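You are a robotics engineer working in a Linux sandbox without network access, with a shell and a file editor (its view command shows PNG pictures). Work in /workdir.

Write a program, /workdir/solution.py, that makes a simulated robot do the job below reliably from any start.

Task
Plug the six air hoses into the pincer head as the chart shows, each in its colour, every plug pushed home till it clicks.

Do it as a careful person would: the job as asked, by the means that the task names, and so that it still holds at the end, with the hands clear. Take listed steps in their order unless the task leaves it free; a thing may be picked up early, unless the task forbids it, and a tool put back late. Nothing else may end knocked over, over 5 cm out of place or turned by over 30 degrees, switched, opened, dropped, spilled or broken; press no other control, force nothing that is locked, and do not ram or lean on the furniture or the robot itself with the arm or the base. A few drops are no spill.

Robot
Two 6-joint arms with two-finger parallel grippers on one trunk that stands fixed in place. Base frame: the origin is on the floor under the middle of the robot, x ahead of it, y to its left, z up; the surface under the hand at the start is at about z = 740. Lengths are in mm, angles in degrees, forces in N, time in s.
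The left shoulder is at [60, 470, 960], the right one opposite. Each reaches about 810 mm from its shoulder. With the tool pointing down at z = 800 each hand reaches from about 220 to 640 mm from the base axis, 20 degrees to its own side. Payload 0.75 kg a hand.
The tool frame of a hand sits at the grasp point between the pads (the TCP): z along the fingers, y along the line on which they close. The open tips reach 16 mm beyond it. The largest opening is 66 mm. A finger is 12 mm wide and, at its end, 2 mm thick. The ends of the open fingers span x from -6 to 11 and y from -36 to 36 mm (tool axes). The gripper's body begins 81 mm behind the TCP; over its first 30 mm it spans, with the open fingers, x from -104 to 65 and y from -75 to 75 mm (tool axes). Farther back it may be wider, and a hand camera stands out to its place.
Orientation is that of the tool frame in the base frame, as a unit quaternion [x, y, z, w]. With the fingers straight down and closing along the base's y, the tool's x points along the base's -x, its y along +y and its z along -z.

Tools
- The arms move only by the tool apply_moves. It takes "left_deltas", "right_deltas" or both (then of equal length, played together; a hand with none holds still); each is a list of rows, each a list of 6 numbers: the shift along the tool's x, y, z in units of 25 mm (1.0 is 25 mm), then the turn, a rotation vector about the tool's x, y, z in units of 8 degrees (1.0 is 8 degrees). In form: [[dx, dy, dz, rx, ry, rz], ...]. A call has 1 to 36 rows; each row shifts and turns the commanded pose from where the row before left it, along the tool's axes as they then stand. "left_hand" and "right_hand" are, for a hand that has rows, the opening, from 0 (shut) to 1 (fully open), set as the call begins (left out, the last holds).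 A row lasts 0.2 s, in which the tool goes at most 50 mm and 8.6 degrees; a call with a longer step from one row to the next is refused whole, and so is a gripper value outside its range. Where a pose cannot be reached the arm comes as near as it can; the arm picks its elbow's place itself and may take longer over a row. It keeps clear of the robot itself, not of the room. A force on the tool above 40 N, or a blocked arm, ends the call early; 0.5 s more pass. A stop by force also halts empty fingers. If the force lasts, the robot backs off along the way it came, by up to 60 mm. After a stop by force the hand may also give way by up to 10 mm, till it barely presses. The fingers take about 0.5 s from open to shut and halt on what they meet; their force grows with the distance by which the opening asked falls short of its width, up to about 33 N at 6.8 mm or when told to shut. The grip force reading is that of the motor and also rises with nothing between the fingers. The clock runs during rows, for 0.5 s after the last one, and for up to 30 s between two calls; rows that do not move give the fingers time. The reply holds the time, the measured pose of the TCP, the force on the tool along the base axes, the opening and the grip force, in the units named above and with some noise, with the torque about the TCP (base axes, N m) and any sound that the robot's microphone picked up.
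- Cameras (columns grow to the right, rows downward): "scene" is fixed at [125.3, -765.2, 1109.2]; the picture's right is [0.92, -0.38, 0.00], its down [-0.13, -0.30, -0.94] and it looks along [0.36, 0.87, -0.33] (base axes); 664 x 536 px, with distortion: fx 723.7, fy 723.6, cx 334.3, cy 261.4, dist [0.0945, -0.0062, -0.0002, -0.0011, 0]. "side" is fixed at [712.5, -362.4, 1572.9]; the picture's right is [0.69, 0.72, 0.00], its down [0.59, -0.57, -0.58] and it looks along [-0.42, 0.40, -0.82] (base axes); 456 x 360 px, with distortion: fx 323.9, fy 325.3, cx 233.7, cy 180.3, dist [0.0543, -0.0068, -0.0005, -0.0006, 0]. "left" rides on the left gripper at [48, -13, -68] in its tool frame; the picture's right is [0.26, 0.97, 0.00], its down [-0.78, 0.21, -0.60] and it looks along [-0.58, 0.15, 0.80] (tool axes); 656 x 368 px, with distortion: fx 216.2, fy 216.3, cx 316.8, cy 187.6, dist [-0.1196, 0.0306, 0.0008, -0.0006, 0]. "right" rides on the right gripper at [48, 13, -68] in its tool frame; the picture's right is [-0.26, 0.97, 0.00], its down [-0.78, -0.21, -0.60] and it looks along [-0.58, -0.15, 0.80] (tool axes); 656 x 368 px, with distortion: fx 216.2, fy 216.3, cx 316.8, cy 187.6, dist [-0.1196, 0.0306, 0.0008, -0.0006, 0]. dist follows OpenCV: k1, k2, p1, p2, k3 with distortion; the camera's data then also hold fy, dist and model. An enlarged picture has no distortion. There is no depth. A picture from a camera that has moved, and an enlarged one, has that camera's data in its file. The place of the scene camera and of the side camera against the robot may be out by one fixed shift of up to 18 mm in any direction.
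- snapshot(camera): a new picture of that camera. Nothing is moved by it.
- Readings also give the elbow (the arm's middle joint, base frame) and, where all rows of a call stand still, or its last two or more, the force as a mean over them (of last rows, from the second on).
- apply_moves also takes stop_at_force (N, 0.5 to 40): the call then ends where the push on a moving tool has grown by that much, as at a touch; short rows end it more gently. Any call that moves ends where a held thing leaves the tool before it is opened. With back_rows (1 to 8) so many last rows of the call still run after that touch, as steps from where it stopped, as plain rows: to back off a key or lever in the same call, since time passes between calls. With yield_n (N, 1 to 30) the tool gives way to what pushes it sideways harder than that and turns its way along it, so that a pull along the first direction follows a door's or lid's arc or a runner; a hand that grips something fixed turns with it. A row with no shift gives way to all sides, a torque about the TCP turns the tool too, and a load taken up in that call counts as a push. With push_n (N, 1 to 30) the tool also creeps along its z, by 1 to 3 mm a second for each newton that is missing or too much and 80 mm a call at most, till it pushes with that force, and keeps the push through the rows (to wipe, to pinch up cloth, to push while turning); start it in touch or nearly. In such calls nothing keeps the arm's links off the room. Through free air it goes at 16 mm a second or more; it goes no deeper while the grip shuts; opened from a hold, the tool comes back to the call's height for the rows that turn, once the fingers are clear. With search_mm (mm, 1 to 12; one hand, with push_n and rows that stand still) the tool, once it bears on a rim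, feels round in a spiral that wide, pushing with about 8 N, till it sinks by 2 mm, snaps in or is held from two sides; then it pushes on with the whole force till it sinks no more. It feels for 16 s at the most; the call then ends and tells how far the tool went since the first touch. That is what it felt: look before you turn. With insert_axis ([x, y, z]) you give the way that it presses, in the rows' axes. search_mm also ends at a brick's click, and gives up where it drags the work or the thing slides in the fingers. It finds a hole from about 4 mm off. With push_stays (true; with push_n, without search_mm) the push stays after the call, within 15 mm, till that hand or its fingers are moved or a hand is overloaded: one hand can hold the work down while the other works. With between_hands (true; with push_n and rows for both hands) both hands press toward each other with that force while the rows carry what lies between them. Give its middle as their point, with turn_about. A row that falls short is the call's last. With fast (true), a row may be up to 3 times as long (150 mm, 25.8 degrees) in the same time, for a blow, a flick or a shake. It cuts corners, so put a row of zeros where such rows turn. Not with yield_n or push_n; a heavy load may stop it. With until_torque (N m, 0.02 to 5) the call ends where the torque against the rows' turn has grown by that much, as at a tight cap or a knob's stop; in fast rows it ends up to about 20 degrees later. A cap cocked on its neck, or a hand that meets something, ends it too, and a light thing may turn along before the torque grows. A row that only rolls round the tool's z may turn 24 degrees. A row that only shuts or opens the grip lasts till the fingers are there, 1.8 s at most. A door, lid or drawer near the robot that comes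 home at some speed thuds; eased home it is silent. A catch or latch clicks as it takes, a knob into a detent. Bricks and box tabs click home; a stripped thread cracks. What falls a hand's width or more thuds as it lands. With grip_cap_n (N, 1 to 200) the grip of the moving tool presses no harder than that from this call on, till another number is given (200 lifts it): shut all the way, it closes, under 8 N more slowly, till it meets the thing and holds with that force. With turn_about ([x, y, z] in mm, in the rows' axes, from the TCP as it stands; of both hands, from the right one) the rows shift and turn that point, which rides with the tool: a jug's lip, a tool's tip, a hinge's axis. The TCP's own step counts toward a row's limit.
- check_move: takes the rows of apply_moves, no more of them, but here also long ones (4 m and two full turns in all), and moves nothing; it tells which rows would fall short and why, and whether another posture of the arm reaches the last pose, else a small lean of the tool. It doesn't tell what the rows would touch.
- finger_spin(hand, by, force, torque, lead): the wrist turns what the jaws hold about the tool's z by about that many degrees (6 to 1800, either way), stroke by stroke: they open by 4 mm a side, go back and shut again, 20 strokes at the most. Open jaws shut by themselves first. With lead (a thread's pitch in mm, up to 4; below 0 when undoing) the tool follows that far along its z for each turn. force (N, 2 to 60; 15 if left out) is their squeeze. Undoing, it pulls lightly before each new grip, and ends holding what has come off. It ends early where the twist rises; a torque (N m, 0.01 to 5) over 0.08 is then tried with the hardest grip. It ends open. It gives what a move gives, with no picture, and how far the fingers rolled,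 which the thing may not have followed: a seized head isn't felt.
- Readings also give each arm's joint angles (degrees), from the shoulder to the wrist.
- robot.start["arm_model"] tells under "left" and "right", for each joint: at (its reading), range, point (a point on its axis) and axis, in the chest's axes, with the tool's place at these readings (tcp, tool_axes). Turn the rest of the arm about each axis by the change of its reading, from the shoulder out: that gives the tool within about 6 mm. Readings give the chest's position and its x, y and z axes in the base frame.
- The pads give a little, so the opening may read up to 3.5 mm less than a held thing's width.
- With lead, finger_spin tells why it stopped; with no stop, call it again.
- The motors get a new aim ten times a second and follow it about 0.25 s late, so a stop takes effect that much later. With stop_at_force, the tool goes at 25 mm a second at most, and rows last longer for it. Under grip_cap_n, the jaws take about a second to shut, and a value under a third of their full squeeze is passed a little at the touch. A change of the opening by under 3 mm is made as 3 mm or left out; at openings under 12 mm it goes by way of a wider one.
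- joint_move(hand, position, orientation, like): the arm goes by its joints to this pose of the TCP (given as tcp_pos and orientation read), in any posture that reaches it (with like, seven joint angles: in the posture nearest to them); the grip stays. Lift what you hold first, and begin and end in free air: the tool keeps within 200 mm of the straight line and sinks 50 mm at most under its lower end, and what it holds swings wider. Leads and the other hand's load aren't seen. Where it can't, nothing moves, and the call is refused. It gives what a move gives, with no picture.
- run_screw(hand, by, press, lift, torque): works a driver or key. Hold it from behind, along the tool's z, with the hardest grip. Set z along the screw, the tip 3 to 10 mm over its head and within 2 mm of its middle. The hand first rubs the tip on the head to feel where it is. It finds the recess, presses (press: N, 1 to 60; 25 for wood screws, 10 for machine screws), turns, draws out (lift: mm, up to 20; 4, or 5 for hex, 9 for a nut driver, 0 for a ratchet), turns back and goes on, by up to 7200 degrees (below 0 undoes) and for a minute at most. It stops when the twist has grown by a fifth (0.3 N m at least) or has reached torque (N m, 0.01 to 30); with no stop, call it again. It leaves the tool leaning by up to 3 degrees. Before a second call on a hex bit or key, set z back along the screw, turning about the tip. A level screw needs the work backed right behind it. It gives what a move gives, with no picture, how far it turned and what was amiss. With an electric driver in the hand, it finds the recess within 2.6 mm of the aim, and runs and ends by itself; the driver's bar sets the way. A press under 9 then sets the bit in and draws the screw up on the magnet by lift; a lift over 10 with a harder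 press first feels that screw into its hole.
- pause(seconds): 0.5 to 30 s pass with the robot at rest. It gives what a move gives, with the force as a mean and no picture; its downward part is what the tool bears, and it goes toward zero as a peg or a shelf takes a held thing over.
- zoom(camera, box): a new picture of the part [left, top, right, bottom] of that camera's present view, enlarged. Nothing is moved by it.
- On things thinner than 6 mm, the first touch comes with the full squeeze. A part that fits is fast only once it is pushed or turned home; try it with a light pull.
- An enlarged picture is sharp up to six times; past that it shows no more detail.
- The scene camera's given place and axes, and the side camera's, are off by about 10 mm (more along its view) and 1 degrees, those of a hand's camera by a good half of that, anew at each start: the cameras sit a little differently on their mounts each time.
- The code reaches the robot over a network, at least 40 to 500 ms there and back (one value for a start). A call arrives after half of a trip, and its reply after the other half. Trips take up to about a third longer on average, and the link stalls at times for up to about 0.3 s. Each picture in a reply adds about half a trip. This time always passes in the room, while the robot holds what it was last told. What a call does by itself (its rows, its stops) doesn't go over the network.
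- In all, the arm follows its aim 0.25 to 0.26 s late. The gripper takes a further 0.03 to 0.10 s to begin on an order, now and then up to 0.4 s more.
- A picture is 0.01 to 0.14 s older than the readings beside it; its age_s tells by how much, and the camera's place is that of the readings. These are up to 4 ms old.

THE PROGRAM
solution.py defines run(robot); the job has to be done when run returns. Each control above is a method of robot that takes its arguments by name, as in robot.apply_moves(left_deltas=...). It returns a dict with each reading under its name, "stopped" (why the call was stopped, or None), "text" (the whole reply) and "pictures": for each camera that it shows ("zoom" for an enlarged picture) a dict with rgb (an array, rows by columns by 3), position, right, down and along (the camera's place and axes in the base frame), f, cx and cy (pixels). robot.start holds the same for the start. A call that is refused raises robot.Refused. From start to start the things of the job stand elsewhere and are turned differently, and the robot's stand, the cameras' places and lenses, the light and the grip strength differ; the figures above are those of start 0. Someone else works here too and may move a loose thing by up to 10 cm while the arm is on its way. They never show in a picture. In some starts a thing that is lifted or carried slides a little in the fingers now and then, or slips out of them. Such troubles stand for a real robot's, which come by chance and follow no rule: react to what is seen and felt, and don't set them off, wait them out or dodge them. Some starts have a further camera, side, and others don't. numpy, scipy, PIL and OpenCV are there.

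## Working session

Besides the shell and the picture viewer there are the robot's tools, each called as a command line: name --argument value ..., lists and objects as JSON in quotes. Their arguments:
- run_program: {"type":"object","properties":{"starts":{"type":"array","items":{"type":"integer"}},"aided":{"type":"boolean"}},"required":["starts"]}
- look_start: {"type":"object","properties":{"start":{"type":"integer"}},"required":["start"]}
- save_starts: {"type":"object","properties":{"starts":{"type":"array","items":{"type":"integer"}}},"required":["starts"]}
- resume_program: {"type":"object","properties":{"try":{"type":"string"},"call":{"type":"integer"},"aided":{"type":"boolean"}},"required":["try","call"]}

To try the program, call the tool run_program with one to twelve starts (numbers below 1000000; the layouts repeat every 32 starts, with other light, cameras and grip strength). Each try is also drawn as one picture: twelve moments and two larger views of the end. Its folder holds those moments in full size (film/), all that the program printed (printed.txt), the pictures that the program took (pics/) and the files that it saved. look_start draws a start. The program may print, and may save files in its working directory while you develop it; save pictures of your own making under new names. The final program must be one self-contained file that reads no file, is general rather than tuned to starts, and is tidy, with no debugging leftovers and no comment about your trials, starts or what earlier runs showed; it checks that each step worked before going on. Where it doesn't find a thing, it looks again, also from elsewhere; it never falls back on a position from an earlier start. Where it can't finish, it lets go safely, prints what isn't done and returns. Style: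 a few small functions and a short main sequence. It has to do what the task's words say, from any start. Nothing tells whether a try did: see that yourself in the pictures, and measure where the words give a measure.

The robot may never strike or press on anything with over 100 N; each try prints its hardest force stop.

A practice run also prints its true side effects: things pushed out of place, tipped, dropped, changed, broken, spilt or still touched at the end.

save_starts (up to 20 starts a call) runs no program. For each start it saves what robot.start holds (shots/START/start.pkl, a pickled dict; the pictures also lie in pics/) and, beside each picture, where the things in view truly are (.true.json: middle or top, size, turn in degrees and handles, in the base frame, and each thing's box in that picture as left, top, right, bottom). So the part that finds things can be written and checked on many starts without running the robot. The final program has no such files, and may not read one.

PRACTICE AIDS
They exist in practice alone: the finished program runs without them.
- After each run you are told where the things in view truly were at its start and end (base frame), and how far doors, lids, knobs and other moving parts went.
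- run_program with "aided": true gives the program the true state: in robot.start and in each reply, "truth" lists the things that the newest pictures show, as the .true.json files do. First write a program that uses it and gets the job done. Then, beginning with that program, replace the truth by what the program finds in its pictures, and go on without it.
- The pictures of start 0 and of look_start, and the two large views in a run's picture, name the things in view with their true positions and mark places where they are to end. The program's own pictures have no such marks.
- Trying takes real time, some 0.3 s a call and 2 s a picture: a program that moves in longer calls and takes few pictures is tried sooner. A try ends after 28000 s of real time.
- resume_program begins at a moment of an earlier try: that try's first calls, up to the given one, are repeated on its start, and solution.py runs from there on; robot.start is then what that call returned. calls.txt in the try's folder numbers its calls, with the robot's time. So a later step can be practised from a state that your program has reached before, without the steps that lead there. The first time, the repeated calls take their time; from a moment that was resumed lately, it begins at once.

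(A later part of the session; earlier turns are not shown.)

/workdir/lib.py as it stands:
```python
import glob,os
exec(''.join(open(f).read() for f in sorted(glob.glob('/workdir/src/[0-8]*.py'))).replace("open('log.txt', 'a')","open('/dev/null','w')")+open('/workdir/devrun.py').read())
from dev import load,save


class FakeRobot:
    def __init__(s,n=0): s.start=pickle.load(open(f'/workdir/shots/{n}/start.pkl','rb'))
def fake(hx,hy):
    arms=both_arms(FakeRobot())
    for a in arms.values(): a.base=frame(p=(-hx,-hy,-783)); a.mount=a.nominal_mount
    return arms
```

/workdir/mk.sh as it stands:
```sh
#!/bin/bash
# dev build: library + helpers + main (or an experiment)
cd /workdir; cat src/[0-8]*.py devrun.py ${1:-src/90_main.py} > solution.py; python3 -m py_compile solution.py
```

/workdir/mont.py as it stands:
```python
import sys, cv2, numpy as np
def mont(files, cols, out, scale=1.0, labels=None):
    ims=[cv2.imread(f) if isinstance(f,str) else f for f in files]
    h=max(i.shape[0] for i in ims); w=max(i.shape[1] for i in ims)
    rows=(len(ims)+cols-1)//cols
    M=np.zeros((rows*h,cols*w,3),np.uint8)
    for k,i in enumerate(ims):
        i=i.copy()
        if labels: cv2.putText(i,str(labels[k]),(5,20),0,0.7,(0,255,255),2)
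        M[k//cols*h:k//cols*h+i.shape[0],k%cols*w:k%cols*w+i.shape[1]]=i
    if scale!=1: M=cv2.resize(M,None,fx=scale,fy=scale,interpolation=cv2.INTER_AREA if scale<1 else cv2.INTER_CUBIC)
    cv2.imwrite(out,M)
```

```bash
cd /workdir && for f in src/4* src/5* src/60* src/65*; do echo "#### $f"; cat $f; done
```

```text
#### src/40_view.py


# ---------------------------------------------------------------- pictures

class View:
    """A picture and the pose of the camera that took it."""

    def __init__(self, picture, reading, pose):
        self.rgb, self.f = picture["rgb"], picture["f"]
        self.centre = np.array([picture["cx"], picture["cy"]])
        self.reading, self.pose = reading, pose
        self.smooth = cv2.GaussianBlur(self.rgb.astype(np.float32), (0, 0), 0.8)

    @property
    def eye(self):
        return self.pose[:3, 3]

    def project(self, points, pose=None):
        p = apply(inv(self.pose if pose is None else pose), points)
        return p[..., :2] / np.maximum(p[..., 2:], 1) * self.f + self.centre

    def rays(self, pixels):
        p = (np.asarray(pixels, float) - self.centre) / self.f
        return np.concatenate([p, np.ones_like(p[..., :1])], -1) @ self.pose[:3, :3].T

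    def on_level(self, pixels, z):
        d = self.rays(pixels)
        return self.eye + d * (z - self.eye[2]) / d[..., 2:]

    def sample(self, pixels, image=None):
        """Colours (or another image) at these pixels; NaN outside the picture."""
        image = self.smooth if image is None else image
        u = pixels.reshape(-1, pixels.shape[-2], 2).astype(np.float32)
        parts = [cv2.remap(image, v, None, cv2.INTER_LINEAR, borderValue=(np.nan,) * 3)
                 for v in np.array_split(u, len(u) // 30000 + 1)]
        return np.concatenate(parts).reshape(pixels.shape[:-1] + image.shape[2:])


def dark_spots(view, size=27):
    """Centres of small, dark, elliptical spots."""
    grey = cv2.GaussianBlur(view.rgb.astype(np.float32).max(2), (0, 0), 0.7)
    around = cv2.morphologyEx(grey, cv2.MORPH_CLOSE, cv2.getStructuringElement(cv2.MORPH_ELLIPSE, (size, size)))
    mask = ((grey < 0.68 * around) & (around > 50)).astype(np.uint8)
    spots = []
    for contour in cv2.findContours(mask, cv2.RETR_LIST, cv2.CHAIN_APPROX_NONE)[0]:
        if len(contour) >= 8:
            middle, (a, b), _ = cv2.fitEllipse(contour)
            if 0.3 * b < a and b < size and abs(cv2.contourArea(contour) / (np.pi * a * b / 4) - 1) < 0.1:
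                spots.append(middle)
    return np.reshape(spots, (-1, 2))


def hole_contrast(view, port):
    """How much brighter it is all round a port than in its middle: about 1 with a plug in it, over 2 if it is open."""
    middles = PORTS[port] + np.stack(np.meshgrid([-1, 0, 1], [-1, 0, 1], [0]), -1).reshape(-1, 1, 3)
    rim = np.array([rot(Z, angle) @ X for angle in range(0, 360, 30)])
    inner, outer = (np.nan_to_num(view.sample(view.project(middles + r * rim))).min(-1) for r in (1.5, 5.3))
    return (np.percentile(outer, 20, axis=1) / (inner.max(1) + 1)).max()


def match_holes(view, camera, spots, index):
    """Refine the camera's pose in the head's frame, given the spot that shows each hole (-1: none)."""
    seen = index >= 0
    fit = least_squares(lambda v: (view.project(HOLES[seen], camera @ from_vec(v)) - spots[index[seen]]).ravel(),
                        np.zeros(6), loss="soft_l1", f_scale=0.4)
    camera = camera @ from_vec(fit.x)
    gaps = norm(view.project(HOLES, camera)[:, None] - spots)
    return camera, np.where(gaps.min(1) < 1.5, gaps.argmin(1), -1)


def find_head(view):
    """The camera's pose in the head's frame from the pattern of the ports, or None."""
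    spots = dark_spots(view)
    if len(spots) < 6:
        return None
    seen = view.on_level(spots, 0) @ [1, 1j, 0]
    model, matches = HOLES @ [1, 1j, 0], set()
    for a, b in zip(*np.triu_indices(len(model), 1)):
        scale = (seen - seen[:, None]) / (model[b] - model[a])
        for i, j in zip(*np.nonzero((abs(abs(scale) - 1) < 0.22) & (abs(np.angle(scale)) < 0.5))):
            gaps = abs((seen[i] + scale[i, j] * (model - model[a]))[:, None] - seen)
            matches.add((np.clip(1 - gaps.min(1) / 8, 0, 1).sum(), tuple(np.where(gaps.min(1) < 8, gaps.argmin(1), -1))))
    best, most = None, 5
    for index in list(dict.fromkeys(index for _, index in sorted(matches, reverse=True)))[:5]:
        camera, index = view.pose, np.array(index)
        for _ in range(2):
            if (index >= 0).sum() >= 5:
                camera, index = match_holes(view, camera, spots, index)
        found = index >= 0
        if found.sum() > most and found[6:].sum() >= 2 and found[:6].sum() >= 2:
            best, most = camera, found.sum()
    return best
#### src/50_plug.py


# ---------------------------------------------------------------- plugs

TINT = {"red": np.array([1.0, -0.7, -0.3]), "blue": np.array([-0.8, -0.1, 0.9])}
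TIP, SHOULDER, RADIUS = 21.0, 9.0, 6.8
HUE, DARK, ANY = range(3)


class Plug:
    """A plug's colour, its centre, and its axis, which points to the tip."""

    def __init__(self, colour, centre, axis, score=0):
        self.colour, self.centre, self.axis, self.score = colour, centre, axis, score

    def at(self, s):
        return self.centre + s * self.axis

    def moved(self, M):
        return Plug(self.colour, apply(M, self.centre), M[:3, :3] @ self.axis, self.score)
    def __repr__(self): return f'{self.colour}{self.centre}h{heading(self.axis):.0f}p{np.degrees(np.arcsin(self.axis[2])):.0f}s{self.score:.2f}'  #D


def plug_edges():
    """Edges of a plug: along its axis, radius, place across it, outward step (along, radial), kind."""
    edges = []
    for t in np.linspace(-0.8, 0.8, 7):
        edges += [(s, RADIUS, t, out, 0, kind) for s, out, kind in ((-8, 1, HUE), (3, -1, DARK), (5, 1, DARK), (9, 1, ANY))]
    for t in (-1, 1):
        edges += [(s, RADIUS, t, 0, 1, HUE) for s in (-16.5, -15, -13, -11, -9.5)]
        edges += [(s, RADIUS + s + 18, t, -0.7, 0.7, HUE) for s in (-19, -20)]
        edges += [(s, RADIUS, t, 0, 1, DARK) for s in (3.7, 4.3)] + [(s, RADIUS, t, 0, 1, ANY) for s in (6, 7, 8)]
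        edges += [(s, 2.95, t, 0, 1, ANY) for s in (12, 14, 16, 18)] + [(20, 2, t, 0.7, 0.7, ANY)]
    return np.array(edges, float)


EDGES = plug_edges()


def on_plug(eye, centre, axis, places):
    """Points on the side of the plug that faces the eye, for many poses at once."""
    centre, axis = centre[..., None, :], axis[..., None, :]
    towards = eye - centre - ((eye - centre) * axis).sum(-1, keepdims=True) * axis
    s, r, t = places.T[:3, :, None]
    angle = np.arcsin(t) * (1 - 2 / np.pi * r / np.maximum(norm(towards)[..., None], 20))
    return centre + s * axis + r * (np.cos(angle) * unit(towards) + np.sin(angle) * np.cross(axis, unit(towards)))


def edge_strength(view, colour, centre, axis, width):
    """For each pose and edge, how clearly the picture shows it (about 0 to 1)."""
    width = max(width, 1.2 * np.median(norm(centre - view.eye)) / view.f)
    step = np.c_[EDGES[:, 3:5], np.zeros(len(EDGES))] * width
    inner, outer = (view.sample(view.project(on_plug(view.eye, centre, axis, EDGES[:, :3] + k * step))) for k in (-1, 1))
    change = np.nan_to_num(np.log((inner + 12) / (outer + 12)))
    return np.tanh(np.select([EDGES[:, 5] == HUE, EDGES[:, 5] == DARK],
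                             [change @ TINT[colour] / 0.6, -change.mean(-1) / 0.5], norm(change) / 0.8))


def fit_plug(views, guess, spread, penalty=lambda centres, axes: 0, rounds=20):
    """Search round a guess for the pose whose edges show best in these views."""
    random = np.random.default_rng(0)
    mean, cov = np.r_[guess.centre, guess.axis], np.diag(np.square(np.repeat(spread, 3)))
    for width in np.r_[np.geomspace(1.2, 0.22, rounds - 4), [0.22] * 4]:
        poses = random.multivariate_normal(mean, cov, 500)
        poses[0] = mean
        poses[:, 3:] = unit(poses[:, 3:])
        scores = np.mean([edge_strength(view, guess.colour, poses[:, :3], poses[:, 3:], width) for view in views], (0, 2))
        best = np.argsort(penalty(poses[:, :3], poses[:, 3:]) - scores)[:40]
        mean = poses[best].mean(0)
        cov = 0.25 * cov + 0.9 * np.cov(poses[best].T)
    return Plug(guess.colour, mean[:3], unit(mean[3:]), scores[best].mean())
#### src/60_cell.py


# ---------------------------------------------------------------- moving about

def ground(points, plugged=(), margin=0, wary=False):
    """Height of the solids under these points, grown sideways by margin; if wary, with the hoses and the chart."""
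    plugs = [(x - 7, x + 7, y - 7, y + 7, 31 + 50 * wary) for x, y, _ in (PORTS[name] for name in plugged)]
    boxes = np.vstack([BLOCKS, *plugs, *CHART_ROOM[:3 * wary]])
    p = np.asarray(points)[..., None, :2]
    inside = ((p > boxes[:, [0, 2]] - margin) & (p < boxes[:, [1, 3]] + margin)).all(-1)
    return np.where(inside, boxes[:, 4], TABLE).max(-1)


def clearance(M, opening, *surroundings):
    """Height of the hand above the things under it."""
    points = apply(M, hand_outline(opening))
    return (points[:, 2] - ground(points, *surroundings)).min()


def route(arm, M, shares, gap):
    """Joint waypoints to M: the TCP on a straight line, raised where the hand needs it."""
    joints, line = arm.q + np.outer(shares, arm.joints(M) - arm.q), arm.pose[:3, 3] + np.outer(shares, (M - arm.pose)[:3, 3])
    lack = [gap - clearance(arm.at(arm.with_wrist(q, p)), arm.width, arm.plugged, 20, True) for q, p in zip(joints, line)]
    steps = abs(np.arange(len(shares)) - np.arange(len(shares))[:, None])
    lift = np.clip((lack - 15.0 * np.maximum(steps - 1, 0)).max(1), 0, None)
    if lift.max() > 0: log('route', arm.side, len(shares), 'lift', lift.max().round(), lift[0].round(), lift[-1].round())  #D
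    return [arm.with_wrist(q, p + up * Z) for q, p, up in zip(joints, line, lift)] + [joints[-1]]


def travel(goals, gap=25, opening=None, still=1, gently=False):
    """Take one arm or both through free air to their goals; gently, so that what hangs from a hand does not swing."""
    n = 2 + int(max(max(norm((M - arm.pose)[:3, 3]) / 25, abs(arm.joints(M) - arm.q).max() / 5.5) for arm, M in goals.items()))
    shares = np.polyval([6, -15, 10, 0, 0, 0], np.linspace(0, 1, 34)) if gently else np.linspace(0, 1, n)
    options = {arm.side + "_hand": opening / 66 for arm in goals if opening and not arm.held}
    send({arm: arm.rows(route(arm, M, shares, gap), 30) for arm, M in goals.items()}, still, **options)


def overlook(arm, x=50, y=260):
    """A pose from which the hand's camera looks down on a place; y counts towards the arm's own side."""
    poses = (frame(leaning(yaw * arm.sign, 42, 180), (x - back, -(y + 100) * arm.sign, 150))
             for yaw in (90, 70) for back in (0, 30, 60, 90))
    return max(poses, key=lambda M: min(arm.room(M), 4))


def park(*arms):
    """Take these arms out of the way, to where they see the loose hoses."""
    goals = {arm: overlook(arm) for arm in arms}
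    if any(norm((M - arm.pose)[:3, 3]) > 20 for arm, M in goals.items()):
        travel(goals, gap=60, opening=66, still=3)


# ---------------------------------------------------------------- calibration

def locate_head(arms):
    """Find the head roughly and make it the origin for both arms. Gives the arm that saw it."""
    for side, x, y in (("left", 0, 40), ("right", 0, -40), ("left", 70, 110), ("right", 70, -110),
                       ("left", -60, 0), ("right", -60, 0)):
        arm = arms[side]
        travel({arm: frame(leaning(20 * arm.sign, 10), (x, y, 170))}, opening=66, still=3)
        view = arm.zoom([100, 0, 540, 250])
        camera = find_head(view)
        if camera is not None:
            change = camera @ inv(view.pose)
            for each in arms.values():
                each.base = frame(rot(Z, heading(change[:2, 0])), change[:3, 3] * [1, 1, 0]) @ each.base
            return arm
        park(arm)
    raise Trouble("the pincer head was not found")


def facing(arm, R, point, distance, aside=0):
    """The tool pose with turn R whose camera sees the point above the fingers."""
    return frame(R, point - R @ apply(arm.mount, distance * unit(np.array([aside, -0.35, 1]))))


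def calibrate(arm):
    """Look at the ports from many sides; fit the arm's base, joint offsets and camera mount to that."""
    sightings = []
    for yaw, tilt, roll in ((-30, 5, 0), (0, 30, 0), (0, 0, 0), (20, -20, 0), (50, 10, 0), (80, 30, 0), (90, 0, 0),
                            (110, 15, 0), (130, 25, 0), (130, 10, 180), (130, 40, 180), (100, 20, 180),
                            (95, 45, 180), (70, 40, 180), (0, 45, 180), (-10, 25, 180)):
        poses = [facing(arm, leaning(yaw * arm.sign, tilt, roll), np.array([x, y * arm.sign, 0]), distance)
                 for x, y, distance in ((50, -10, 190), (40, -40, 170), (40, -60, 210), (30, -70, 160), (0, -100, 190))]
        poses = [M for M in poses if arm.room(M) > 3 and clearance(M, 66, (), 30, True) > 50]
        if poses:
            travel({arm: poses[0]}, gap=55, opening=66, still=3)
            view = arm.zoom([110, 0, 530, 236])
            sightings.append((view.reading, find_head(view)))
    log('sight', [int(c is not None) for r, c in sightings])  #D
    sightings = [(reading, camera) for reading, camera in sightings if camera is not None]
    if len(sightings) < 4:
        raise Trouble(f"the {arm.side} hand's camera did not see the head often enough")

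    def residuals(x):
        gaps = [to_vec(inv(from_vec(x[:6]) @ arm.base @ forward(arm.side, reading + x[6:12])
                           @ arm.nominal_mount @ from_vec(x[12:])) @ camera) for reading, camera in sightings]
        likely = [30, 30, 5, 0.5, 0.5, 5] + [1, 1, 1, 2, 2, 2] + [6, 6, 8, 0.8, 0.8, 0.8]
        return np.r_[np.ravel(np.multiply(gaps, [5, 5, 5, 20, 20, 20])), x / likely]

    fit = least_squares(residuals, np.zeros(18), loss="soft_l1", f_scale=2)
    x = fit.x
    arm.base, arm.offsets, arm.mount = from_vec(x[:6]) @ arm.base, x[6:12], arm.nominal_mount @ from_vec(x[12:])
    log('cal', arm.side, len(sightings), inv(arm.base)[:3, 3], x, 'res %.2f %.2f' % (np.median(abs(fit.fun[:-18])) / 5, abs(fit.fun[:-18]).max() / 5))  #D


def set_up(arms):
    park(*arms.values())
    first = locate_head(arms)
    for arm in sorted(arms.values(), key=lambda a: a is not first):
        calibrate(arm)
        park(arm)
#### src/65_find.py


# ---------------------------------------------------------------- finding loose plugs

def sleeve_spots(view, colour, distance):
    """Pixels where there is a patch of this colour as thick as a plug's sleeve."""
    scale = view.f / distance
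    tint = np.clip(view.smooth @ TINT[colour] / np.percentile(view.smooth, 75), 0, None).astype(np.float32)
    disc = lambda mm: cv2.getStructuringElement(cv2.MORPH_ELLIPSE, (int(mm * scale) | 1,) * 2)
    thick = cv2.morphologyEx(tint, cv2.MORPH_OPEN, disc(6))
    patch = cv2.GaussianBlur(thick - cv2.morphologyEx(thick, cv2.MORPH_OPEN, disc(24)), (0, 0), 2 * scale)
    rows, columns = np.nonzero((patch == cv2.dilate(patch, disc(16))) & (patch > 0.06))
    return np.c_[columns, rows][np.argsort(-patch[rows, columns])[:14]]


def resting(centres, axes):
    """A mild penalty for poses in which a plug would not lie flat on what is under it."""
    return 0.03 * np.tanh(abs(centres[:, 2] - ground(centres) - RADIUS) / 4) + 0.03 * np.tanh(abs(axes[:, 2]) / 0.1)


def plug_at(view, colour, pixel):
    """The best lying plug whose sleeve is at this pixel."""
    sleeves = [view.on_level(pixel, level + RADIUS) for level in (0, -35, TABLE)]
    sleeve = next((p for p in sleeves if ground(p, (), 3) + RADIUS >= p[2] - 1), sleeves[-1])
    poses = np.array([np.r_[sleeve + rot(Z, a) @ [13.5 + along, across, 0], rot(Z, a) @ X]
                      for a in range(0, 360, 12) for along in (-3, -1.5, 0, 1.5, 3) for across in (-2, 0, 2)])
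    best = poses[edge_strength(view, colour, poses[:, :3], poses[:, 3:], 1.3).mean(1).argmax()]
    return fit_plug([view], Plug(colour, best[:3], best[3:]), (1.5, 0.1), resting, rounds=10)


def lying_plugs(arm, colour):
    """The plugs of this colour that lie under the hand's camera."""
    view = arm.zoom([90, 0, 566, 268])
    plugs = [plug_at(view, colour, pixel) for pixel in sleeve_spots(view, colour, view.eye[2] - TABLE)]
    keep(view, 'survey', plugs)  #D
    return [plug for plug in plugs if plug.score > 0.33 and plug.centre[0] < 315 and ground(plug.centre, arm.plugged, 12) <= 0]


def survey(arms, colour, place):
    """The loose plugs of this colour that the arms see from where they are parked, or over another place."""
    plugs = []
    for arm in arms.values():
        if place:
            travel({arm: overlook(arm, *place)}, still=3)
        plugs += lying_plugs(arm, colour)
        park(arm)
    plugs.sort(key=lambda plug: -plug.score)
    return [plug for i, plug in enumerate(plugs) if all(norm(plug.centre - better.centre) > 15 for better in plugs[:i])]


def hanging_plug(views, colour, near):
    """The best plug that hangs near this point, or None. The second view tells how far it is from the first."""
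    first, second = views
    distance, plugs = norm(first.eye - near), []
    for ray in unit(first.rays(sleeve_spots(first, colour, distance))):
        axes = [rot(ray, angle) @ -Z for angle in (0, -35, 35)]
        guesses = [Plug(colour, first.eye + distance * ray + 13.5 * axis, axis) for axis in axes]
        seen = max((fit_plug([first], guess, (6, 0.1), rounds=14) for guess in guesses), key=lambda plug: plug.score)
        if seen.score > 0.25:
            centres = first.eye + np.outer(distance + np.arange(-70, 70), unit(seen.centre - first.eye))
            centre = centres[edge_strength(second, colour, centres, seen.axis + 0 * centres, 1.2).mean(1).argmax()]
            plugs.append(fit_plug(views, Plug(colour, centre, seen.axis), (1.5, 0.1)))
    log('hanging', near, plugs)  #D
    return max((plug for plug in plugs if plug.score > 0.36), key=lambda plug: plug.score, default=None)
```

```bash
cd /workdir && for f in src/68* src/70*; do echo "#### $f"; cat $f; done
```

```text
#### src/68_plan.py


# ---------------------------------------------------------------- choosing how to hold things

FINGER_END, GRIP_AT, OPENING, HOVER, RELAY_COST = np.array([4.0, 0, 16.3]), -4.0, 24, 130, 50
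GOOD_GRIP = Plug(None, np.array([8.5, 0, 14]), unit(np.array([0.743, 0, 0.669])))


def grasp_pose(plug, lean, bank):
    """The tool leans by lean towards the lying plug's tip and is banked about the plug's axis."""
    pitch = np.degrees(np.arcsin(plug.axis[2]))
    R = rot(plug.axis, bank) @ leaning(heading(plug.axis), lean + pitch, 180)
    down = unit(R[:, 2] - (R[:, 2] @ plug.axis) * plug.axis)
    depth = RADIUS - 0.3 - 5 * abs(np.sin(np.radians(lean))) - (OPENING / 2 - 1) * abs(np.sin(np.radians(bank)))
    return frame(R, plug.at(GRIP_AT) + depth * down - R @ FINGER_END)


def best_grasp(arm, plug):
    """The cost and the style of the best way to take a lying plug. Only a lean of 42 will do for plugging in."""
    options = [(np.inf, None)]
    for lean, extra in ((42, 0), (20, 34), (0, 30), (-20, 40)):
        for bank in (0, -8, 8, -16, 16, -24, 24)[:7 if extra else 5]:
            M = grasp_pose(plug, lean, bank)
            if min(arm.room(M), arm.room(shifted(M, 30 * Z))) > 3 and clearance(M, OPENING, arm.plugged, 4) > -3:
                options.append((abs(bank) + extra, (lean, bank)))
    return min(options, key=lambda option: option[0])


def holding(held, yaw, tip, axis=-Z):
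    """The tool pose, leaning towards yaw, that gives the held plug this axis and puts its tip at this point."""
    R = leaning(yaw, 90 - heading(held.axis[[0, 2]]))
    R = rot(np.degrees(np.cross(R @ held.axis, axis))) @ R
    return frame(R, tip - R @ held.at(TIP))


def hovering(M):
    """From where to come down to M: above it and towards the arm, so as to stay beside the finished hoses."""
    return shifted(M, HOVER * Z - 45 * unit(M[:3, 2] * [1, 1, 0]))


def gap_towards(arm, port, direction):
    """How far from this port the next plug is in this direction."""
    others = (PORTS[name] - PORTS[port] for name in arm.plugged if name != port)
    return min((v @ direction for v in others if v @ direction > 0 and norm(np.cross(v, direction)) < 30), default=np.inf)


def best_yaw(arm, port, neighbours=None, held=GOOD_GRIP, taking=False):
    """The cost and the direction of the best way for this arm to lean over a port and push.
    In taking a plug out, the fingers must not pass over another plug: they would shut round its hose too."""
    neighbours = [PORTS[name] for name in neighbours or arm.plugged if name != port]
    options, outline = [(np.inf, None)], hand_outline(OPENING)
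    for yaw in range(-10 * arm.sign, 121 * arm.sign, 10 * arm.sign):
        M = holding(held, yaw, PORTS[port] - 13 * Z)
        room = min(arm.room(M), arm.room(hovering(M)), arm.room(shifted(M, -70 * Z)) + 3)
        if room > 2:
            points = apply(M, outline[outline[:, 2] < -20])
            crowding = sum(np.exp(-(norm((points - p)[:, :2]) + 0.4 * (points[:, 2] - 30)).min() / 15) for p in neighbours)
            trapping = taking and gap_towards(arm, port, rot(Z, yaw) @ -X) < 110
            options.append((100 * crowding + 200 * trapping + 60 / room + abs(abs(yaw) - 70) / 15, yaw))
    return min(options, key=lambda option: option[0])


def efforts(arms, hoses):
    """What each end of each of these hoses, done in turn, costs in either hand. A row end can change hands."""
    cost, neighbours = {}, list(arms["left"].plugged)
    for number, ring in hoses:
        neighbours += [number, ring]
        cost.update({(arm, port): min(best_yaw(arm, port, neighbours)[0], 400) for arm in arms.values() for port in (number, ring)})
        if SPARE not in neighbours:
            cost.update({(arm, number): min(cost[arm, number], cost[arm.other, number] + RELAY_COST) for arm in arms.values()})
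    return cost


def pair_up(plugs):
    """Group the plugs by hose. Each comes with the side on which its partner lies: 1 left, -1 right, 0 unknown."""
    groups, rest = [], list(plugs)
    while rest:
        plug = rest.pop(0)
        groups.append([(plug, 0)])
        for other in rest:
            along, across = (other.centre - plug.centre) @ np.array([plug.axis, np.cross(Z, plug.axis)]).T
            if abs(along) < 20 and 30 < abs(across) < 62 and other.axis @ plug.axis > 0.8:
                groups[-1] = [(plug, np.sign(across)), (other, -np.sign(across))]
                rest.remove(other)
                break
    return groups


def ways_to_begin(arms, group, hoses, cost):
    """For each of these hoses, the best (cost, arm, plug, style, ports) to make it from this group of plugs."""
    ways = {hose: [(1000, None)] for hose in hoses}
    for plug, side in group:
        doubt = 250 * max(0, 0.45 - plug.score) + 60 * (ground(plug.centre, (), 5) > TABLE) + max(0, plug.centre[0] - 220) / 2
        for arm in arms.values():
            grasp, style = best_grasp(arm, plug)
            misses = sum(norm(plug.centre - place) < 15 for place in arm.misses)
            for hose in hoses:
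                for way, (own, other) in ((1, hose), (-1, hose[::-1])):
                    twist = 100 if side == -way * arm.sign else 40 * (side == 0) + 10 * (way < 0)
                    total = grasp + doubt + 50 * misses + twist + cost[arm, own] + cost[arm.other, other]
                    ways[hose].append((total, arm, plug, style, (own, other)))
    return [min(ways[hose], key=lambda way: way[0]) for hose in hoses]


def choose(arms, plugs, hoses):
    """How to begin the first hose so that suitable ones are left for the others of its colour, or None."""
    cost = efforts(arms, hoses)
    alike = [hose for hose in hoses if colour_of(hose) == colour_of(hoses[0])]
    table = [ways_to_begin(arms, group, alike, cost) for group in pair_up(plugs)]
    totals = np.reshape([[way[0] for way in row] for row in table], (-1, len(alike)))
    log('plugs', plugs, '\n', totals.T)  #D
    rows, columns = linear_sum_assignment(totals - 1000 * (np.arange(len(alike)) == 0))
    ways = [table[row][0] for row in rows[columns == 0]]
    return next((way[1:] for way in ways if way[1]), None)


def colour_of(hose):
    return hose[1].split()[1]
#### src/70_pick.py


# ---------------------------------------------------------------- picking a hose up

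def shut_on(arm, plug):
    """Shut the fingers and make sure that the plug is between them."""
    arm.play([], opening=0, still=5)
    if not 10 < arm.width < 14.5:
        raise Trouble("the fingers missed the plug")
    held = plug.moved(inv(arm.pose))
    arm.held = Plug(plug.colour, held.centre * [1, 0, 1], unit(held.axis * [1, 0, 1]))
    log('shut', arm.held.centre, arm.held.axis * 10)  #D


def draw_away(arm, M):
    """Go to M. If something holds the hand back, ease off again. Tells whether it got there."""
    arm.straight(M)
    if norm(arm.force) < 15:
        return True
    log('SNAG')  #D
    arm.play([arm.q], start=arm.joints(M))
    return False


def get_free(arm):
    """Slip a hose off the hand by rising: forwards with the fingers tipping up, or else another way."""
    M = arm.pose
    ahead = unit(M[:3, 2] * [1, 1, 0])
    across = np.cross(ahead, Z)
    for shift, tipping in ((70 * ahead, 20), (-70 * ahead, -15), (60 * across, 0), (-60 * across, 0)):
        with contextlib.suppress(Trouble):
            arm.straight(shifted(M, shift / 3))
            if draw_away(arm, frame(rot(across, tipping) @ M[:3, :3], M[:3, 3] + shift + 90 * Z)):
                return


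def let_go(arm):
    """Open the fingers and draw them back."""
    arm.held = None
    arm.play([], opening=max(arm.width, 28), still=3)
    arm.pushing = None
    if not draw_away(arm, shifted(arm.pose, -60 * arm.pose[:3, 2] + 30 * Z)):
        get_free(arm)


def pick(arm, plug, style):
    """Check a lying plug from close by and take it. Tells whether there was one."""
    arm.misses.append(plug.centre)
    travel({arm: shifted(grasp_pose(plug, *style), 30 * Z)}, gap=15, opening=OPENING, still=3)
    view = arm.look(plug.centre, 50)
    log('near', arm.side, plug, style)  #D
    plug = fit_plug([view], plug, (3, 0.1), resting)
    log('near', plug); keep(view, 'near', plug)  #D
    if plug.score < 0.4:
        return False
    M = grasp_pose(plug, *style)
    arm.settle(shifted(M, 16 * Z), 1.5)
    arm.straight(M, step=5)
    shut_on(arm, plug)
    arm.misses.pop()
    arm.straight(shifted(arm.pose, 60 * Z), step=15)
    return True


def pick_hose(arms, hoses):
    """Take a loose hose for the first of these by one plug, looking in further places if need be."""
    for place in (None, None, (70, 30), (170, 340), (-60, 340)):
        park(*arms.values())
        choice = choose(arms, survey(arms, colour_of(hoses[0]), place), hoses)
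        if choice:
            arm, plug, style, (arm.port, arm.other.port) = choice
            if pick(arm, plug, style):
                return
    raise Trouble(f"no loose {colour_of(hoses[0])} hose was found")


# ---------------------------------------------------------------- getting the other end

def meeting_place(arm):
    """Where the free end of a hose is to hang: between the arms, above the finished hoses."""
    return apply((arm.base + arm.other.base) / 2, (350, 0, 0)) * [1, 1, 0] + 215 * Z


def curving(arm):
    """Which way along x the hose is to curve from this arm's plug."""
    return 1 if arm.port.isdigit() else -1


def hanging_pose(arm):
    """The tool pose from which the hose, curving its own way, hangs down to the meeting place."""
    R = leaning(80 * arm.sign, 85, 90 * arm.sign * curving(arm))
    return frame(R, meeting_place(arm) + 305 * Z + 55 * (R @ arm.held.axis) * [1, 1, 0] - R @ arm.held.centre)


def beside_head(arm):
    """A place on this arm's side of the head."""
    return np.array([meeting_place(arm)[0], -260 * arm.sign, 0])


def hang(arm):
    """Draw the hose up slowly beside the head, then carry it to the meeting place."""
    places = np.linspace(arm.pose[:3, 3], beside_head(arm), 8) * [1, 1, 0]
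    stages = ([frame(leaning(50 * arm.sign, tilt, 90 * arm.sign * curving(arm)), place + z * Z) for tilt, z in ((10, 230), (50, 545))]
              for place in places)
    for M in max(stages, key=lambda poses: min(6, *map(arm.room, poses))):
        if M[2, 3] > arm.pose[2, 3] + 60:
            travel({arm: M}, gently=M[2, 3] > 300)
    travel({arm: hanging_pose(arm)}, gently=True)


def close_in(arm, M, *distances):
    """Come up to the pose M along the open fingers, halting at these distances from it."""
    travel({arm: M @ frame(p=-55 * Z)}, gap=0, opening=32)
    for distance in distances:
        arm.straight(M @ frame(p=-distance * Z), step=6)


def catching_pose(arm, plug):
    """The hand is banked, so that its housing passes beside the hose; the pads set the plug straight."""
    poses = []
    for yaw in (75, 60, 45, 90):
        axis = unit(plug.axis - 0.3 * curving(arm) * arm.sign * rot(Z, yaw * arm.sign) @ Y)
        poses.append(holding(GOOD_GRIP, yaw * arm.sign, plug.at(-6) + (TIP + 6) * axis, axis))
    return max(poses, key=lambda M: min(arm.room(M), arm.room(M @ frame(p=-55 * Z)), 8))


def catch(arm):
    """Take the plug that hangs from the other hand, and bring that hand down beside this one."""
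    for height, swing_time in ((0, 2), (65, 2), (0, 20), (120, 2), (-60, 2)):
        spot, views = meeting_place(arm) + height * Z, []
        for yaw, wait in ((45, swing_time), (85, 0.5)):
            travel({arm: facing(arm, leaning(yaw * arm.sign, 48), spot, 200)}, opening=66)
            arm.robot.pause(seconds=wait)
            views.append(arm.look(spot, 100))
            keep(views[-1], 'hang', spot)  #D
        plug = hanging_plug(views, arm.other.held.colour, spot)
        if plug:
            break
    else:
        raise Trouble("the hose's free end was not seen")
    close_in(arm, catching_pose(arm, plug), 32, 14, 0)
    shut_on(arm, plug)
    travel({arm.other: frame(leaning(-75 * arm.sign, 48), plug.centre + [70 * curving(arm), 110 * arm.sign, 20])})


def hand_over(arm):
    """Let the other hand lift the hose, and leave this hand's plug hanging under it."""
    R = leaning(75 * arm.sign, 60)
    travel({arm.other: hanging_pose(arm.other), arm: frame(R, meeting_place(arm) + 25 * Z - R @ arm.held.centre)})
    peek(arm, meeting_place(arm) + 150 * Z, 300, 'scene')  #D
    let_go(arm)


def twist(arm):
    """By how many degrees the held plug is turned from the grip for plugging in."""
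    return abs(heading(arm.held.axis[[0, 2]]) - heading(GOOD_GRIP.axis[[0, 2]]))


def put_down(arm):
    """Lay the held plug down: beside the head, or straight below the hand if the hose's other end is not free."""
    tied = arm.other.held or arm.plugged.keys() & {arm.port, arm.other.port}
    M = arm.pose if tied else frame(leaning(70 * arm.sign, 48), beside_head(arm))
    travel({arm: shifted(M, (15 - clearance(M, OPENING, arm.plugged, 10)) * Z)}, gap=0, gently=True)
    let_go(arm)
```

```bash
cd /workdir && for f in src/75* src/80* src/90* devrun.py fin.py lg.sh tr.sh; do echo "#### $f"; cat $f; done
```

```text
#### src/75_insert.py


# ---------------------------------------------------------------- plugging in

FINGER_CORNER = np.array([9, 0, 16.3])
PUSHES = [(8, 0), (14, 0), (19, 0), (23, 0), (25, 2), (26, 4), (28, 2), (30, 0), (32, 0)]
PULLS = [(-6, 0), (-10, 2), (-14, 4), (-18, 4), (-22, 4), (-26, 4), (-30, 4)]


def watching(arm, point, yaw):
    """A pose from which this arm sees, past its own plug, a point that the other one leans over at this yaw."""
    R = leaning(arm.sign * max(65, 120 - abs(yaw)), 48)
    poses = (facing(arm, R, point, distance, -0.33 * arm.sign) for distance in (200, 230, 260))
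    return max(poses, key=lambda M: min(arm.room(M), 3))


def measure(arm):
    """Find with both cameras how the plug sits in the fingers; put it down if that will not do."""
    plug, tool = arm.plug, arm.pose
    views = [eye.look(plug.centre, 46) for eye in (arm, arm.other)]
    between_pads = lambda centres, axes: (apply(inv(tool), centres)[:, 1] / 8) ** 2 + (axes @ tool[:3, 1] / 0.3) ** 2
    fits = [fit_plug(views, plug, spread, between_pads) for spread in ((1, 0.03), (2.5, 0.1), (4, 0.2))]
    arm.held = max(fits, key=lambda fit: fit.score).moved(inv(tool))
    log('held', arm.held.centre, 'tip', arm.held.at(TIP), 'ang %.1f %.1f' % (heading(arm.held.axis[[0, 2]]), np.degrees(arm.held.axis[1])), [round(float(f.score), 2) for f in fits])  #D
    for v in views: keep(v, 'held', arm.plug)  #D
    if arm.held.score < 0.24 or twist(arm) > 24:
        put_down(arm)
        raise Trouble("the plug did not sit properly in the fingers")


def press(arm, point, steps, limit):
    """Push a point of the tool straight down (or pull it up), step by step, till the TCP passes this height or the
    plug clicks; tells whether it came to that. A step is a force, and a side force that goes round to free a jam."""
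    M, aim, side = arm.pose, arm.q, np.zeros(3)
    for force, wiggle in [*steps, (0, 0)]:
        off = arm.pose[:3, 3] - M[:3, 3]
        there = arm.pose[2, 3] > limit if steps[0][0] < 0 else arm.pose[2, 3] < limit or arm.plugged.get(arm.pushing)
        if there or abs(arm.force[2]) > 35:
            force = wiggle = 0
        if not wiggle:
            side = np.clip(side - 0.6 * off * [1, 1, 0], -5, 5) * (force != 0)
        q = arm.joints(shifted(M, (off[2] - np.sign(force)) * Z))
        sides = [side] + [side + wiggle * rot(Z, a) @ X for a in range(0, 361, 30) if wiggle] + [side]
        start, aims = aim, [q + lead_for(arm.side, q, point, each - force * Z) for each in sides]
        arm.play([*np.linspace(start, aims[0], 3)[1:], *aims[1:]], start=start)
        log('     press', force, 'sunk %.1f' % (M[2, 3] - arm.pose[2, 3]), side, wiggle)  #D
        aim = aims[-1]
        if force == 0:
            return there


def lean_over(arm, port, **options):
    """The direction in which this arm is to lean over a port."""
    yaw = best_yaw(arm, port, **options)[1]
    log('PORT', port, arm.side, yaw, round(min(best_yaw(arm, port, **options)[0], 999)), arm.reply['time_s'])  #D
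    if yaw is None:
        raise Trouble(f"port {port} is out of reach")
    return yaw


def standing(arm, port, colour=None):
    """The plug that is in this port."""
    return Plug(colour, PORTS[port] + (TIP - (12 if arm.plugged.get(port) else 7.5)) * Z, -Z)


def feel_for_port(arm, M):
    """Set the plug's tip down at M, and else round about it, till it sinks in. Tells whether it did."""
    for radius, count in ((0, 1), (2.2, 6), (4.2, 10)):
        for angle in np.arange(count) * 360 / count:
            aim = shifted(M, radius * rot(Z, angle) @ X)
            arm.settle(shifted(aim, 3 * Z), 0.8)
            if not radius: keep(arm.look(PORTS[arm.pushing] + 15 * Z, 60), 'above', arm.plug, PORTS[arm.pushing]); log('above', arm.plug.at(TIP) - PORTS[arm.pushing])  #D
            arm.straight(shifted(aim, -3 * Z), step=2)
            press(arm, arm.held.at(TIP), [(4, 0)], M[2, 3] - 6.5)
            if arm.plug.at(TIP)[2] < -2:
                press(arm, arm.held.at(TIP), [(8, 0), (12, 0), (12, 2)], M[2, 3] - 6.5)
                return arm.plug.at(TIP)[2] < -5
            log('PECK', radius, angle, arm.plug.at(TIP) - PORTS[arm.pushing])  #D
    return False


def start_plug(arm, port):
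    """Bring the held plug over a port, push it in as far as it goes easily, let go, and see that it stays."""
    hole, colour, yaw, arm.pushing = PORTS[port], arm.held.colour, lean_over(arm, port, held=arm.held), port
    M, ahead = hovering(holding(arm.held, yaw, hole)), rot(Z, yaw) @ X
    if arm.other.pose[2, 3] < 130:  # rise above the hoses' arches before crossing them
        travel({arm.other: hovering(arm.other.pose)})
    travel({arm: M, arm.other: watching(arm.other, apply(M, arm.held.centre), yaw)}, still=3)
    measure(arm)
    if arm.other.held:  # draw the hose away from this hand's housing
        travel({arm.other: shifted(arm.other.pose, 100 * ahead - 25 * Z)})
    M = holding(arm.held, yaw, hole)
    # Come in low and go a little too far: that pushes aside a hose that leans over the port.
    arm.straight(shifted(M, (14 if gap_towards(arm, port, -ahead) > 150 else 40) * Z - 45 * ahead), step=15)
    arm.straight(shifted(M, 14 * Z + min(20, gap_towards(arm, port, ahead) - 30) * ahead), step=10)
    if not feel_for_port(arm, M):
        raise Trouble(f"the plug did not enter port {port}")
    log('started', arm.plug.at(TIP) - hole)  #D
    arm.plugged.setdefault(port, False)
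    let_go(arm)
    plug = standing(arm, port, colour)
    view = arm.look(plug.centre, 46)
    fit = fit_plug([view], plug, (1, 0.02), rounds=10)
    log('stands', fit.centre - plug.centre, '%.2f' % fit.score); keep(view, 'stands', fit)  #D
    if fit.score < 0.27:
        del arm.plugged[port]
        raise Trouble(f"the plug did not stay in port {port}")


def take_out(arm, port, colour):
    """Take the plug that is in a port and pull it out."""
    plug = standing(arm, port, colour)
    M = holding(GOOD_GRIP, lean_over(arm, port, taking=True), plug.at(TIP))
    close_in(arm, M, 14)
    arm.settle(M, 1.2, 3)
    try:
        shut_on(arm, plug)
    finally:
        if arm.width < 10:
            del arm.plugged[port]
    arm.pushing = port
    if not press(arm, arm.held.at(TIP), PULLS, M[2, 3] + (16 if arm.plugged[port] else 7)):
        raise Trouble(f"the plug is stuck in port {port}")
    del arm.plugged[port]
    arm.pushing = None
    arm.straight(shifted(M, 50 * Z), step=8)


def sweep(arm, port):
    """Move the held plug's tip from a port to all four sides, to shove away a hose that lies there."""
    yaw = lean_over(arm, port)
    M = holding(arm.held, yaw, PORTS[port] + 3.5 * Z)
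    for direction in (rot(Z, yaw + angle) @ X for angle in (180, 90, -90, 0)):
        arm.settle(M, 1.5, 3)
        arm.straight(shifted(M, min(22, gap_towards(arm, port, direction) - 26) * direction), step=6)
        arm.straight(shifted(arm.pose, 25 * Z), step=8)


def run_up(arm, port, M):
    """From where to come in to M: level if there is room, so as to push a leaning hose up rather than down."""
    back = -unit(M[:3, 2] * [1, 1, 0])
    room = gap_towards(arm, port, back) - 120 if norm((M - arm.pose)[:3, 3]) > 100 else 0
    starts = (shifted(M, distance * back + 8 * Z) for distance in (120, 80) if distance < room)
    return next((start for start in starts if arm.room(start) > 2), M @ frame(p=-55 * Z))


def push_home(arm, port, colour):
    """Shut the fingers round the hose behind a started plug and push on the plug's back till it clicks."""
    R = leaning(lean_over(arm, port), 48)
    M = frame(R, standing(arm, port).at(-TIP - 4) + unit(R[:, 2] * [1, 1, 0]) - R @ FINGER_CORNER)
    travel({arm: run_up(arm, port, M)}, gap=0, opening=22)
    arm.straight(shifted(M, 8 * Z), step=12)
    arm.settle(M, 1.2, 3)
    arm.play([], opening=0, still=4)
    if arm.width < 0.8:
        del arm.plugged[port]
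        raise Trouble(f"the plug has come out of port {port}")
    arm.straight(shifted(M, -7 * Z), step=2)
    log('contact', arm.pose[:3, 3] - M[:3, 3])  #D
    arm.pushing = port
    press(arm, FINGER_CORNER, PUSHES, M[2, 3] - 13)
    let_go(arm)
    if not arm.plugged[port]:
        take_out(arm, port, colour)
        sweep(arm, port)
        raise Trouble(f"the plug in port {port} did not click")
    log('HOME', port)  #D
#### src/80_job.py


# ---------------------------------------------------------------- the job

def must_change_hands(arm, port, neighbours=None):
    return best_yaw(arm, port, neighbours, arm.held or GOOD_GRIP)[0] > best_yaw(arm.other, port, neighbours)[0] + RELAY_COST


def take_both_ends(arms, hoses):
    """One step towards having a plug of the hose well held in each hand. Tells whether that is so already."""
    holders = [arm for arm in arms.values() if arm.held]
    if not holders:
        pick_hose(arms, hoses)
    elif len(holders) == 1:
        if holders[0].pose[2, 3] < 150:
            park(holders[0].other)
        hang(holders[0])
        catch(holders[0].other)
    elif max(map(twist, holders)) > 12:
        arm = max(holders, key=twist)
        hand_over(arm)
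        catch(arm)
    else:
        return True


def next_step(arms, hoses):
    """Bring the first of these hoses one step on, from what the hands hold and what is in the ports."""
    (number, ring), colour, plugged = hoses[0], colour_of(hoses[0]), arms["left"].plugged
    holders = {arm.port: arm for arm in arms.values() if arm.held}
    filled = [port for port in (SPARE, number, ring) if port in plugged and (port in hoses[0] or dict(CHART)[SPARE] not in plugged)]
    if number in plugged and ring in plugged:
        port = ring if plugged[number] else number
        push_home(fetch(arms, port), port, colour)
    elif not filled:
        if take_both_ends(arms, hoses):
            start_plug(holders[ring], ring)
    elif holders:
        (arm,), port = holders.values(), number if ring in plugged else ring
        start_plug(arm, SPARE if port == number and SPARE not in plugged and must_change_hands(arm, port) else port)
    else:
        cost = efforts(arms, hoses[:1])
        arm = min(arms.values(), key=lambda arm: cost[arm, number] + cost[arm.other, ring])
        arm.port, arm.other.port = number, ring
        take_out(fetch(arms, number if ring in plugged and filled[0] == SPARE else filled[0]), filled[0], colour)


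def fetch(arms, port):
    """The arm that is handier at this port; the other one is taken out of its way."""
    arm = min(arms.values(), key=lambda arm: best_yaw(arm, port)[0])
    park(arm.other)
    return arm


def back_off(arms):
    """After trouble: raise the hands that are low, keeping the plugs that are not in a port."""
    stopped = arms["left"].reply["stopped"] or ""
    for arm in arms.values():
        x, y, z = arm.pose[:3, 3]
        with contextlib.suppress(Trouble):
            if z < 70 and arm.held and arm.pushing not in arm.plugged:
                arm.straight(shifted(arm.pose, 50 * Z), step=15)
            elif z < 70:
                let_go(arm)
            elif arm.side + " hand" in stopped and z < 190 and x < 170 and abs(y) < 200:
                get_free(arm)


def unfinished(arms, hoses):
    """Those of these hoses that have not clicked at both ends."""
    return [hose for hose in hoses if not all(map(arms["left"].plugged.get, hose))]


def connect(arms, hoses):
    """Plug the first of these hoses in."""
    for _ in range(25):
        if not unfinished(arms, hoses[:1]):
            return
        next_step(arms, hoses)
    raise Trouble(f"hose {hoses[0][0]} is getting nowhere")


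def inspect(arms):
    """Look down on the head from both sides, and strike out every plugged port that shows an open hole."""
    park(*arms.values())
    for arm in arms.values():
        travel({arm: shifted(overlook(arm, 60, 60), 90 * Z)}, still=3)
        view = arm.zoom([110, 0, 530, 236])
        keep(view, 'inspect', dict(arm.plugged)); log('inspect', *('%s%.1f' % ('*' * (p in arm.plugged), hole_contrast(view, p)) for p in PORTS))  #D
        for port in [port for port in arm.plugged if hole_contrast(view, port) > 1.9]:
            print(f"The plug has come out of port {port}.")
            del arm.plugged[port]
        park(arm)
    peek(arms['left'], [50, 0, 30], 170)  #D


def work_order(arms):
    """The chart's hoses; the spare port's own hose comes last if the one after it has to change hands."""
    return CHART[:4] + CHART[:3:-1] if must_change_hands(arms["left"], "6", PORTS.keys() - {"4"}) else CHART


def persist(arms, step, *arguments):
    """Do a step. After trouble, back off and take it up again from where things stand."""
    for _ in range(8):
        try:
            return step(arms, *arguments)
        except Trouble as trouble:
            print(f"Trouble: {str(trouble).split(';')[0]}.")
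            log('TROUBLE', trouble, arms['left'].reply['time_s'])  #D
            peek(arms['left'], [50, 0, 100], 450, 'scene')  #D
            back_off(arms)
    raise Trouble("there was too much trouble")


def clear_away(arms):
    """Put down what the hands hold and take them out of the way."""
    if all(arm.held for arm in arms.values()):
        hand_over(min(arms.values(), key=lambda arm: arm.pose[2, 3]))
    for arm in arms.values():
        if arm.held:
            put_down(arm)
    park(*arms.values())
#### src/90_main.py


def run(robot):
    arms = both_arms(robot)
    FIXED.update({k: {n: v[n] for n in ('rgb', 'f', 'cx', 'cy', 'position', 'right', 'down', 'along')} for k, v in robot.start['pictures'].items() if k in ('side', 'scene')})  #D
    with contextlib.suppress(Trouble):
        persist(arms, set_up)
        dump(arms)  #D
        order = work_order(arms)
        for _ in range(len(order) + 2):
            if unfinished(arms, order):
                log('HOSE', unfinished(arms, order)[0], arms['left'].reply['time_s'])  #D
                persist(arms, connect, unfinished(arms, order))
                persist(arms, inspect)
    with contextlib.suppress(Trouble):
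        persist(arms, clear_away)
    for number, ring in unfinished(arms, CHART):
        print(f"Not done: the hose from port {number} to {ring}.")
#### devrun.py


FIXED = {}


def dump(arms, name='st.pkl', extra=None):
    pickle.dump(({s: (a.base, a.offsets, a.mount, a.nominal_mount, {k: a.lens[k] for k in ('rgb', 'f', 'cx', 'cy', 'position', 'right', 'down', 'along')}, a.gaps) for s, a in arms.items()}, FIXED, extra), open(name, 'wb'))


def restore(robot, name):
    st, fixed, extra = pickle.load(open(name, 'rb')); FIXED.update(fixed)
    robot.start['pictures'] = {s: v[4] for s, v in st.items()}
    arms = both_arms(robot)
    for s, a in arms.items(): a.base, a.offsets, a.mount, a.nominal_mount, _, a.gaps = st[s]; a.read(robot.start)
    return arms if extra is None else (arms, extra)


def fresh(robot):
    FIXED.update({k: {n: v[n] for n in ('rgb', 'f', 'cx', 'cy', 'position', 'right', 'down', 'along')} for k, v in robot.start['pictures'].items() if k in ('side', 'scene')})
    return both_arms(robot)


def peek(arm, c, half=200, cam=None):
    cam = cam or ('side' if 'side' in FIXED else 'scene'); c = apply(inv(arm.base), np.array(c, float))
    sc = FIXED[cam]; u = View(sc, None, camera_pose(sc)).project(c); k = half * sc['f'] / norm(c - sc['position']); h, w = sc['rgb'].shape[:2]
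    return arm.robot.zoom(camera=cam, box=[max(0, int(u[0] - k)), max(0, int(u[1] - .8 * k)), min(w, int(u[0] + k)), min(h, int(u[1] + .8 * k))])


def plain(x):
    if isinstance(x, Plug): return dict(colour=x.colour, centre=x.centre, axis=x.axis, score=x.score)
    return [plain(y) for y in x] if isinstance(x, (list, tuple)) else x


def unplain(x):
    if isinstance(x, dict) and "axis" in x: return Plug(**x)
    return [unplain(y) for y in x] if isinstance(x, (list, tuple)) else x


def keep(view, tag, *extra):
    with open('views.pks', 'ab') as f: pickle.dump((tag, cv2.imencode('.jpg', view.rgb[:, :, ::-1], [1, 97, cv2.IMWRITE_JPEG_SAMPLING_FACTOR, cv2.IMWRITE_JPEG_SAMPLING_FACTOR_444])[1], view.f, view.centre, view.pose, plain(extra)), f)
    return view


def views(path):
    out = []
    if path.endswith('pkl'):
        return [(tag, View(dict(rgb=cv2.imdecode(png, 1), f=f, cx=c[0], cy=c[1]), None, pose), extra) for tag, png, f, c, pose, extra in pickle.load(open(path, 'rb'))]
    with open(sorted(glob.glob('/workdir/runs/' + path + '*/views.pks'), key=len)[0], 'rb') as file:
        while file.peek(1):
            tag, png, f, c, pose, extra = pickle.load(file)
            out.append((tag, View(dict(rgb=cv2.imdecode(png, 1)[:, :, ::-1].copy(), f=f, cx=c[0], cy=c[1]), None, pose), unplain(extra)))
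    return out


def draw(view, c, d=None, im=None, col=(0, 255, 0)):
    if d is None: c, d = c.centre, c.axis
    im = view.rgb.copy() if im is None else im
    for u in view.project(on_plug(view.eye, c, d, plug_edges())): cv2.circle(im, tuple((u * 16).astype(int)), 14, col, -1, 16, 4)
    return im
#### fin.py
# fin.py run : the last inspection view of each try, sounds, hole contrasts
import sys,re
from lib import *
from mont import mont
ims=[];names=[]
for d in sorted(glob.glob('runs/'+sys.argv[1]+'_*')):
    L=open(d+'/log.txt').read(); ins=re.findall(r'^inspect.*',L,re.M)
    print(d[5:],'snap',len({m for m in re.findall(r' (\d+\.\d) p .*heard: snap',L)}),'pop',L.count('heard: pop'),'thud',L.count('heard: thud'),'max plugged',max(map(float,re.findall(r'\*([\d.]+)',' '.join(ins))),default=0),'SNAG',L.count('SNAG'),'PECK',L.count('PECK'),'stands',min(map(float,re.findall(r'^stands.* ([-\d.]+)$',L,re.M))))
    v=[x for x in views(d[5:]) if x[0]=='inspect'][-1][1]; c=v.project(np.array([66,0,15.])).astype(int)
    ims.append(cv2.resize(cv2.getRectSubPix(v.rgb,(240,240),(float(c[0]),float(c[1]))),None,fx=1.65,fy=1.65,interpolation=cv2.INTER_CUBIC)[:,:,::-1].copy()); names.append(d[14:])
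mont(ims,4,'v/a.png',1,names)
#### lg.sh
#!/bin/bash
# compact log
grep -v '^   [lr] \|  press\|^route\|^plugs\|^sight\|^ \+\[\|^near [rb][el][du]\|^HOME\|^above' runs/$1/log.txt | sed 's/ \+/ /g; s/\(hanging [^]]*\] [^,]*\),.*/\1/' | cut -c1-${2:-120}
#### tr.sh
#!/bin/bash
# lines before the k-th trouble: tr.sh run k before [after]
f=runs/$1/log.txt; n=$(grep -n "^TROUBLE" $f | sed -n "$2p" | cut -d: -f1); [ -z "$n" ] && n=$(wc -l < $f)
sed -n "$((n-$3)),$((n+${4:-0}))p" $f | sed 's/ \+/ /g; s/\[ /[/g; s/stopped in row \([0-9]*\).*passed its limit at/STOP \1/; s/(the readings.*//; s/\.0\b//g' | cut -c1-${W:-135}
```

```bash
cd /workdir && ./mk.sh && wc -l solution.py
```

```text
1274 solution.py
```

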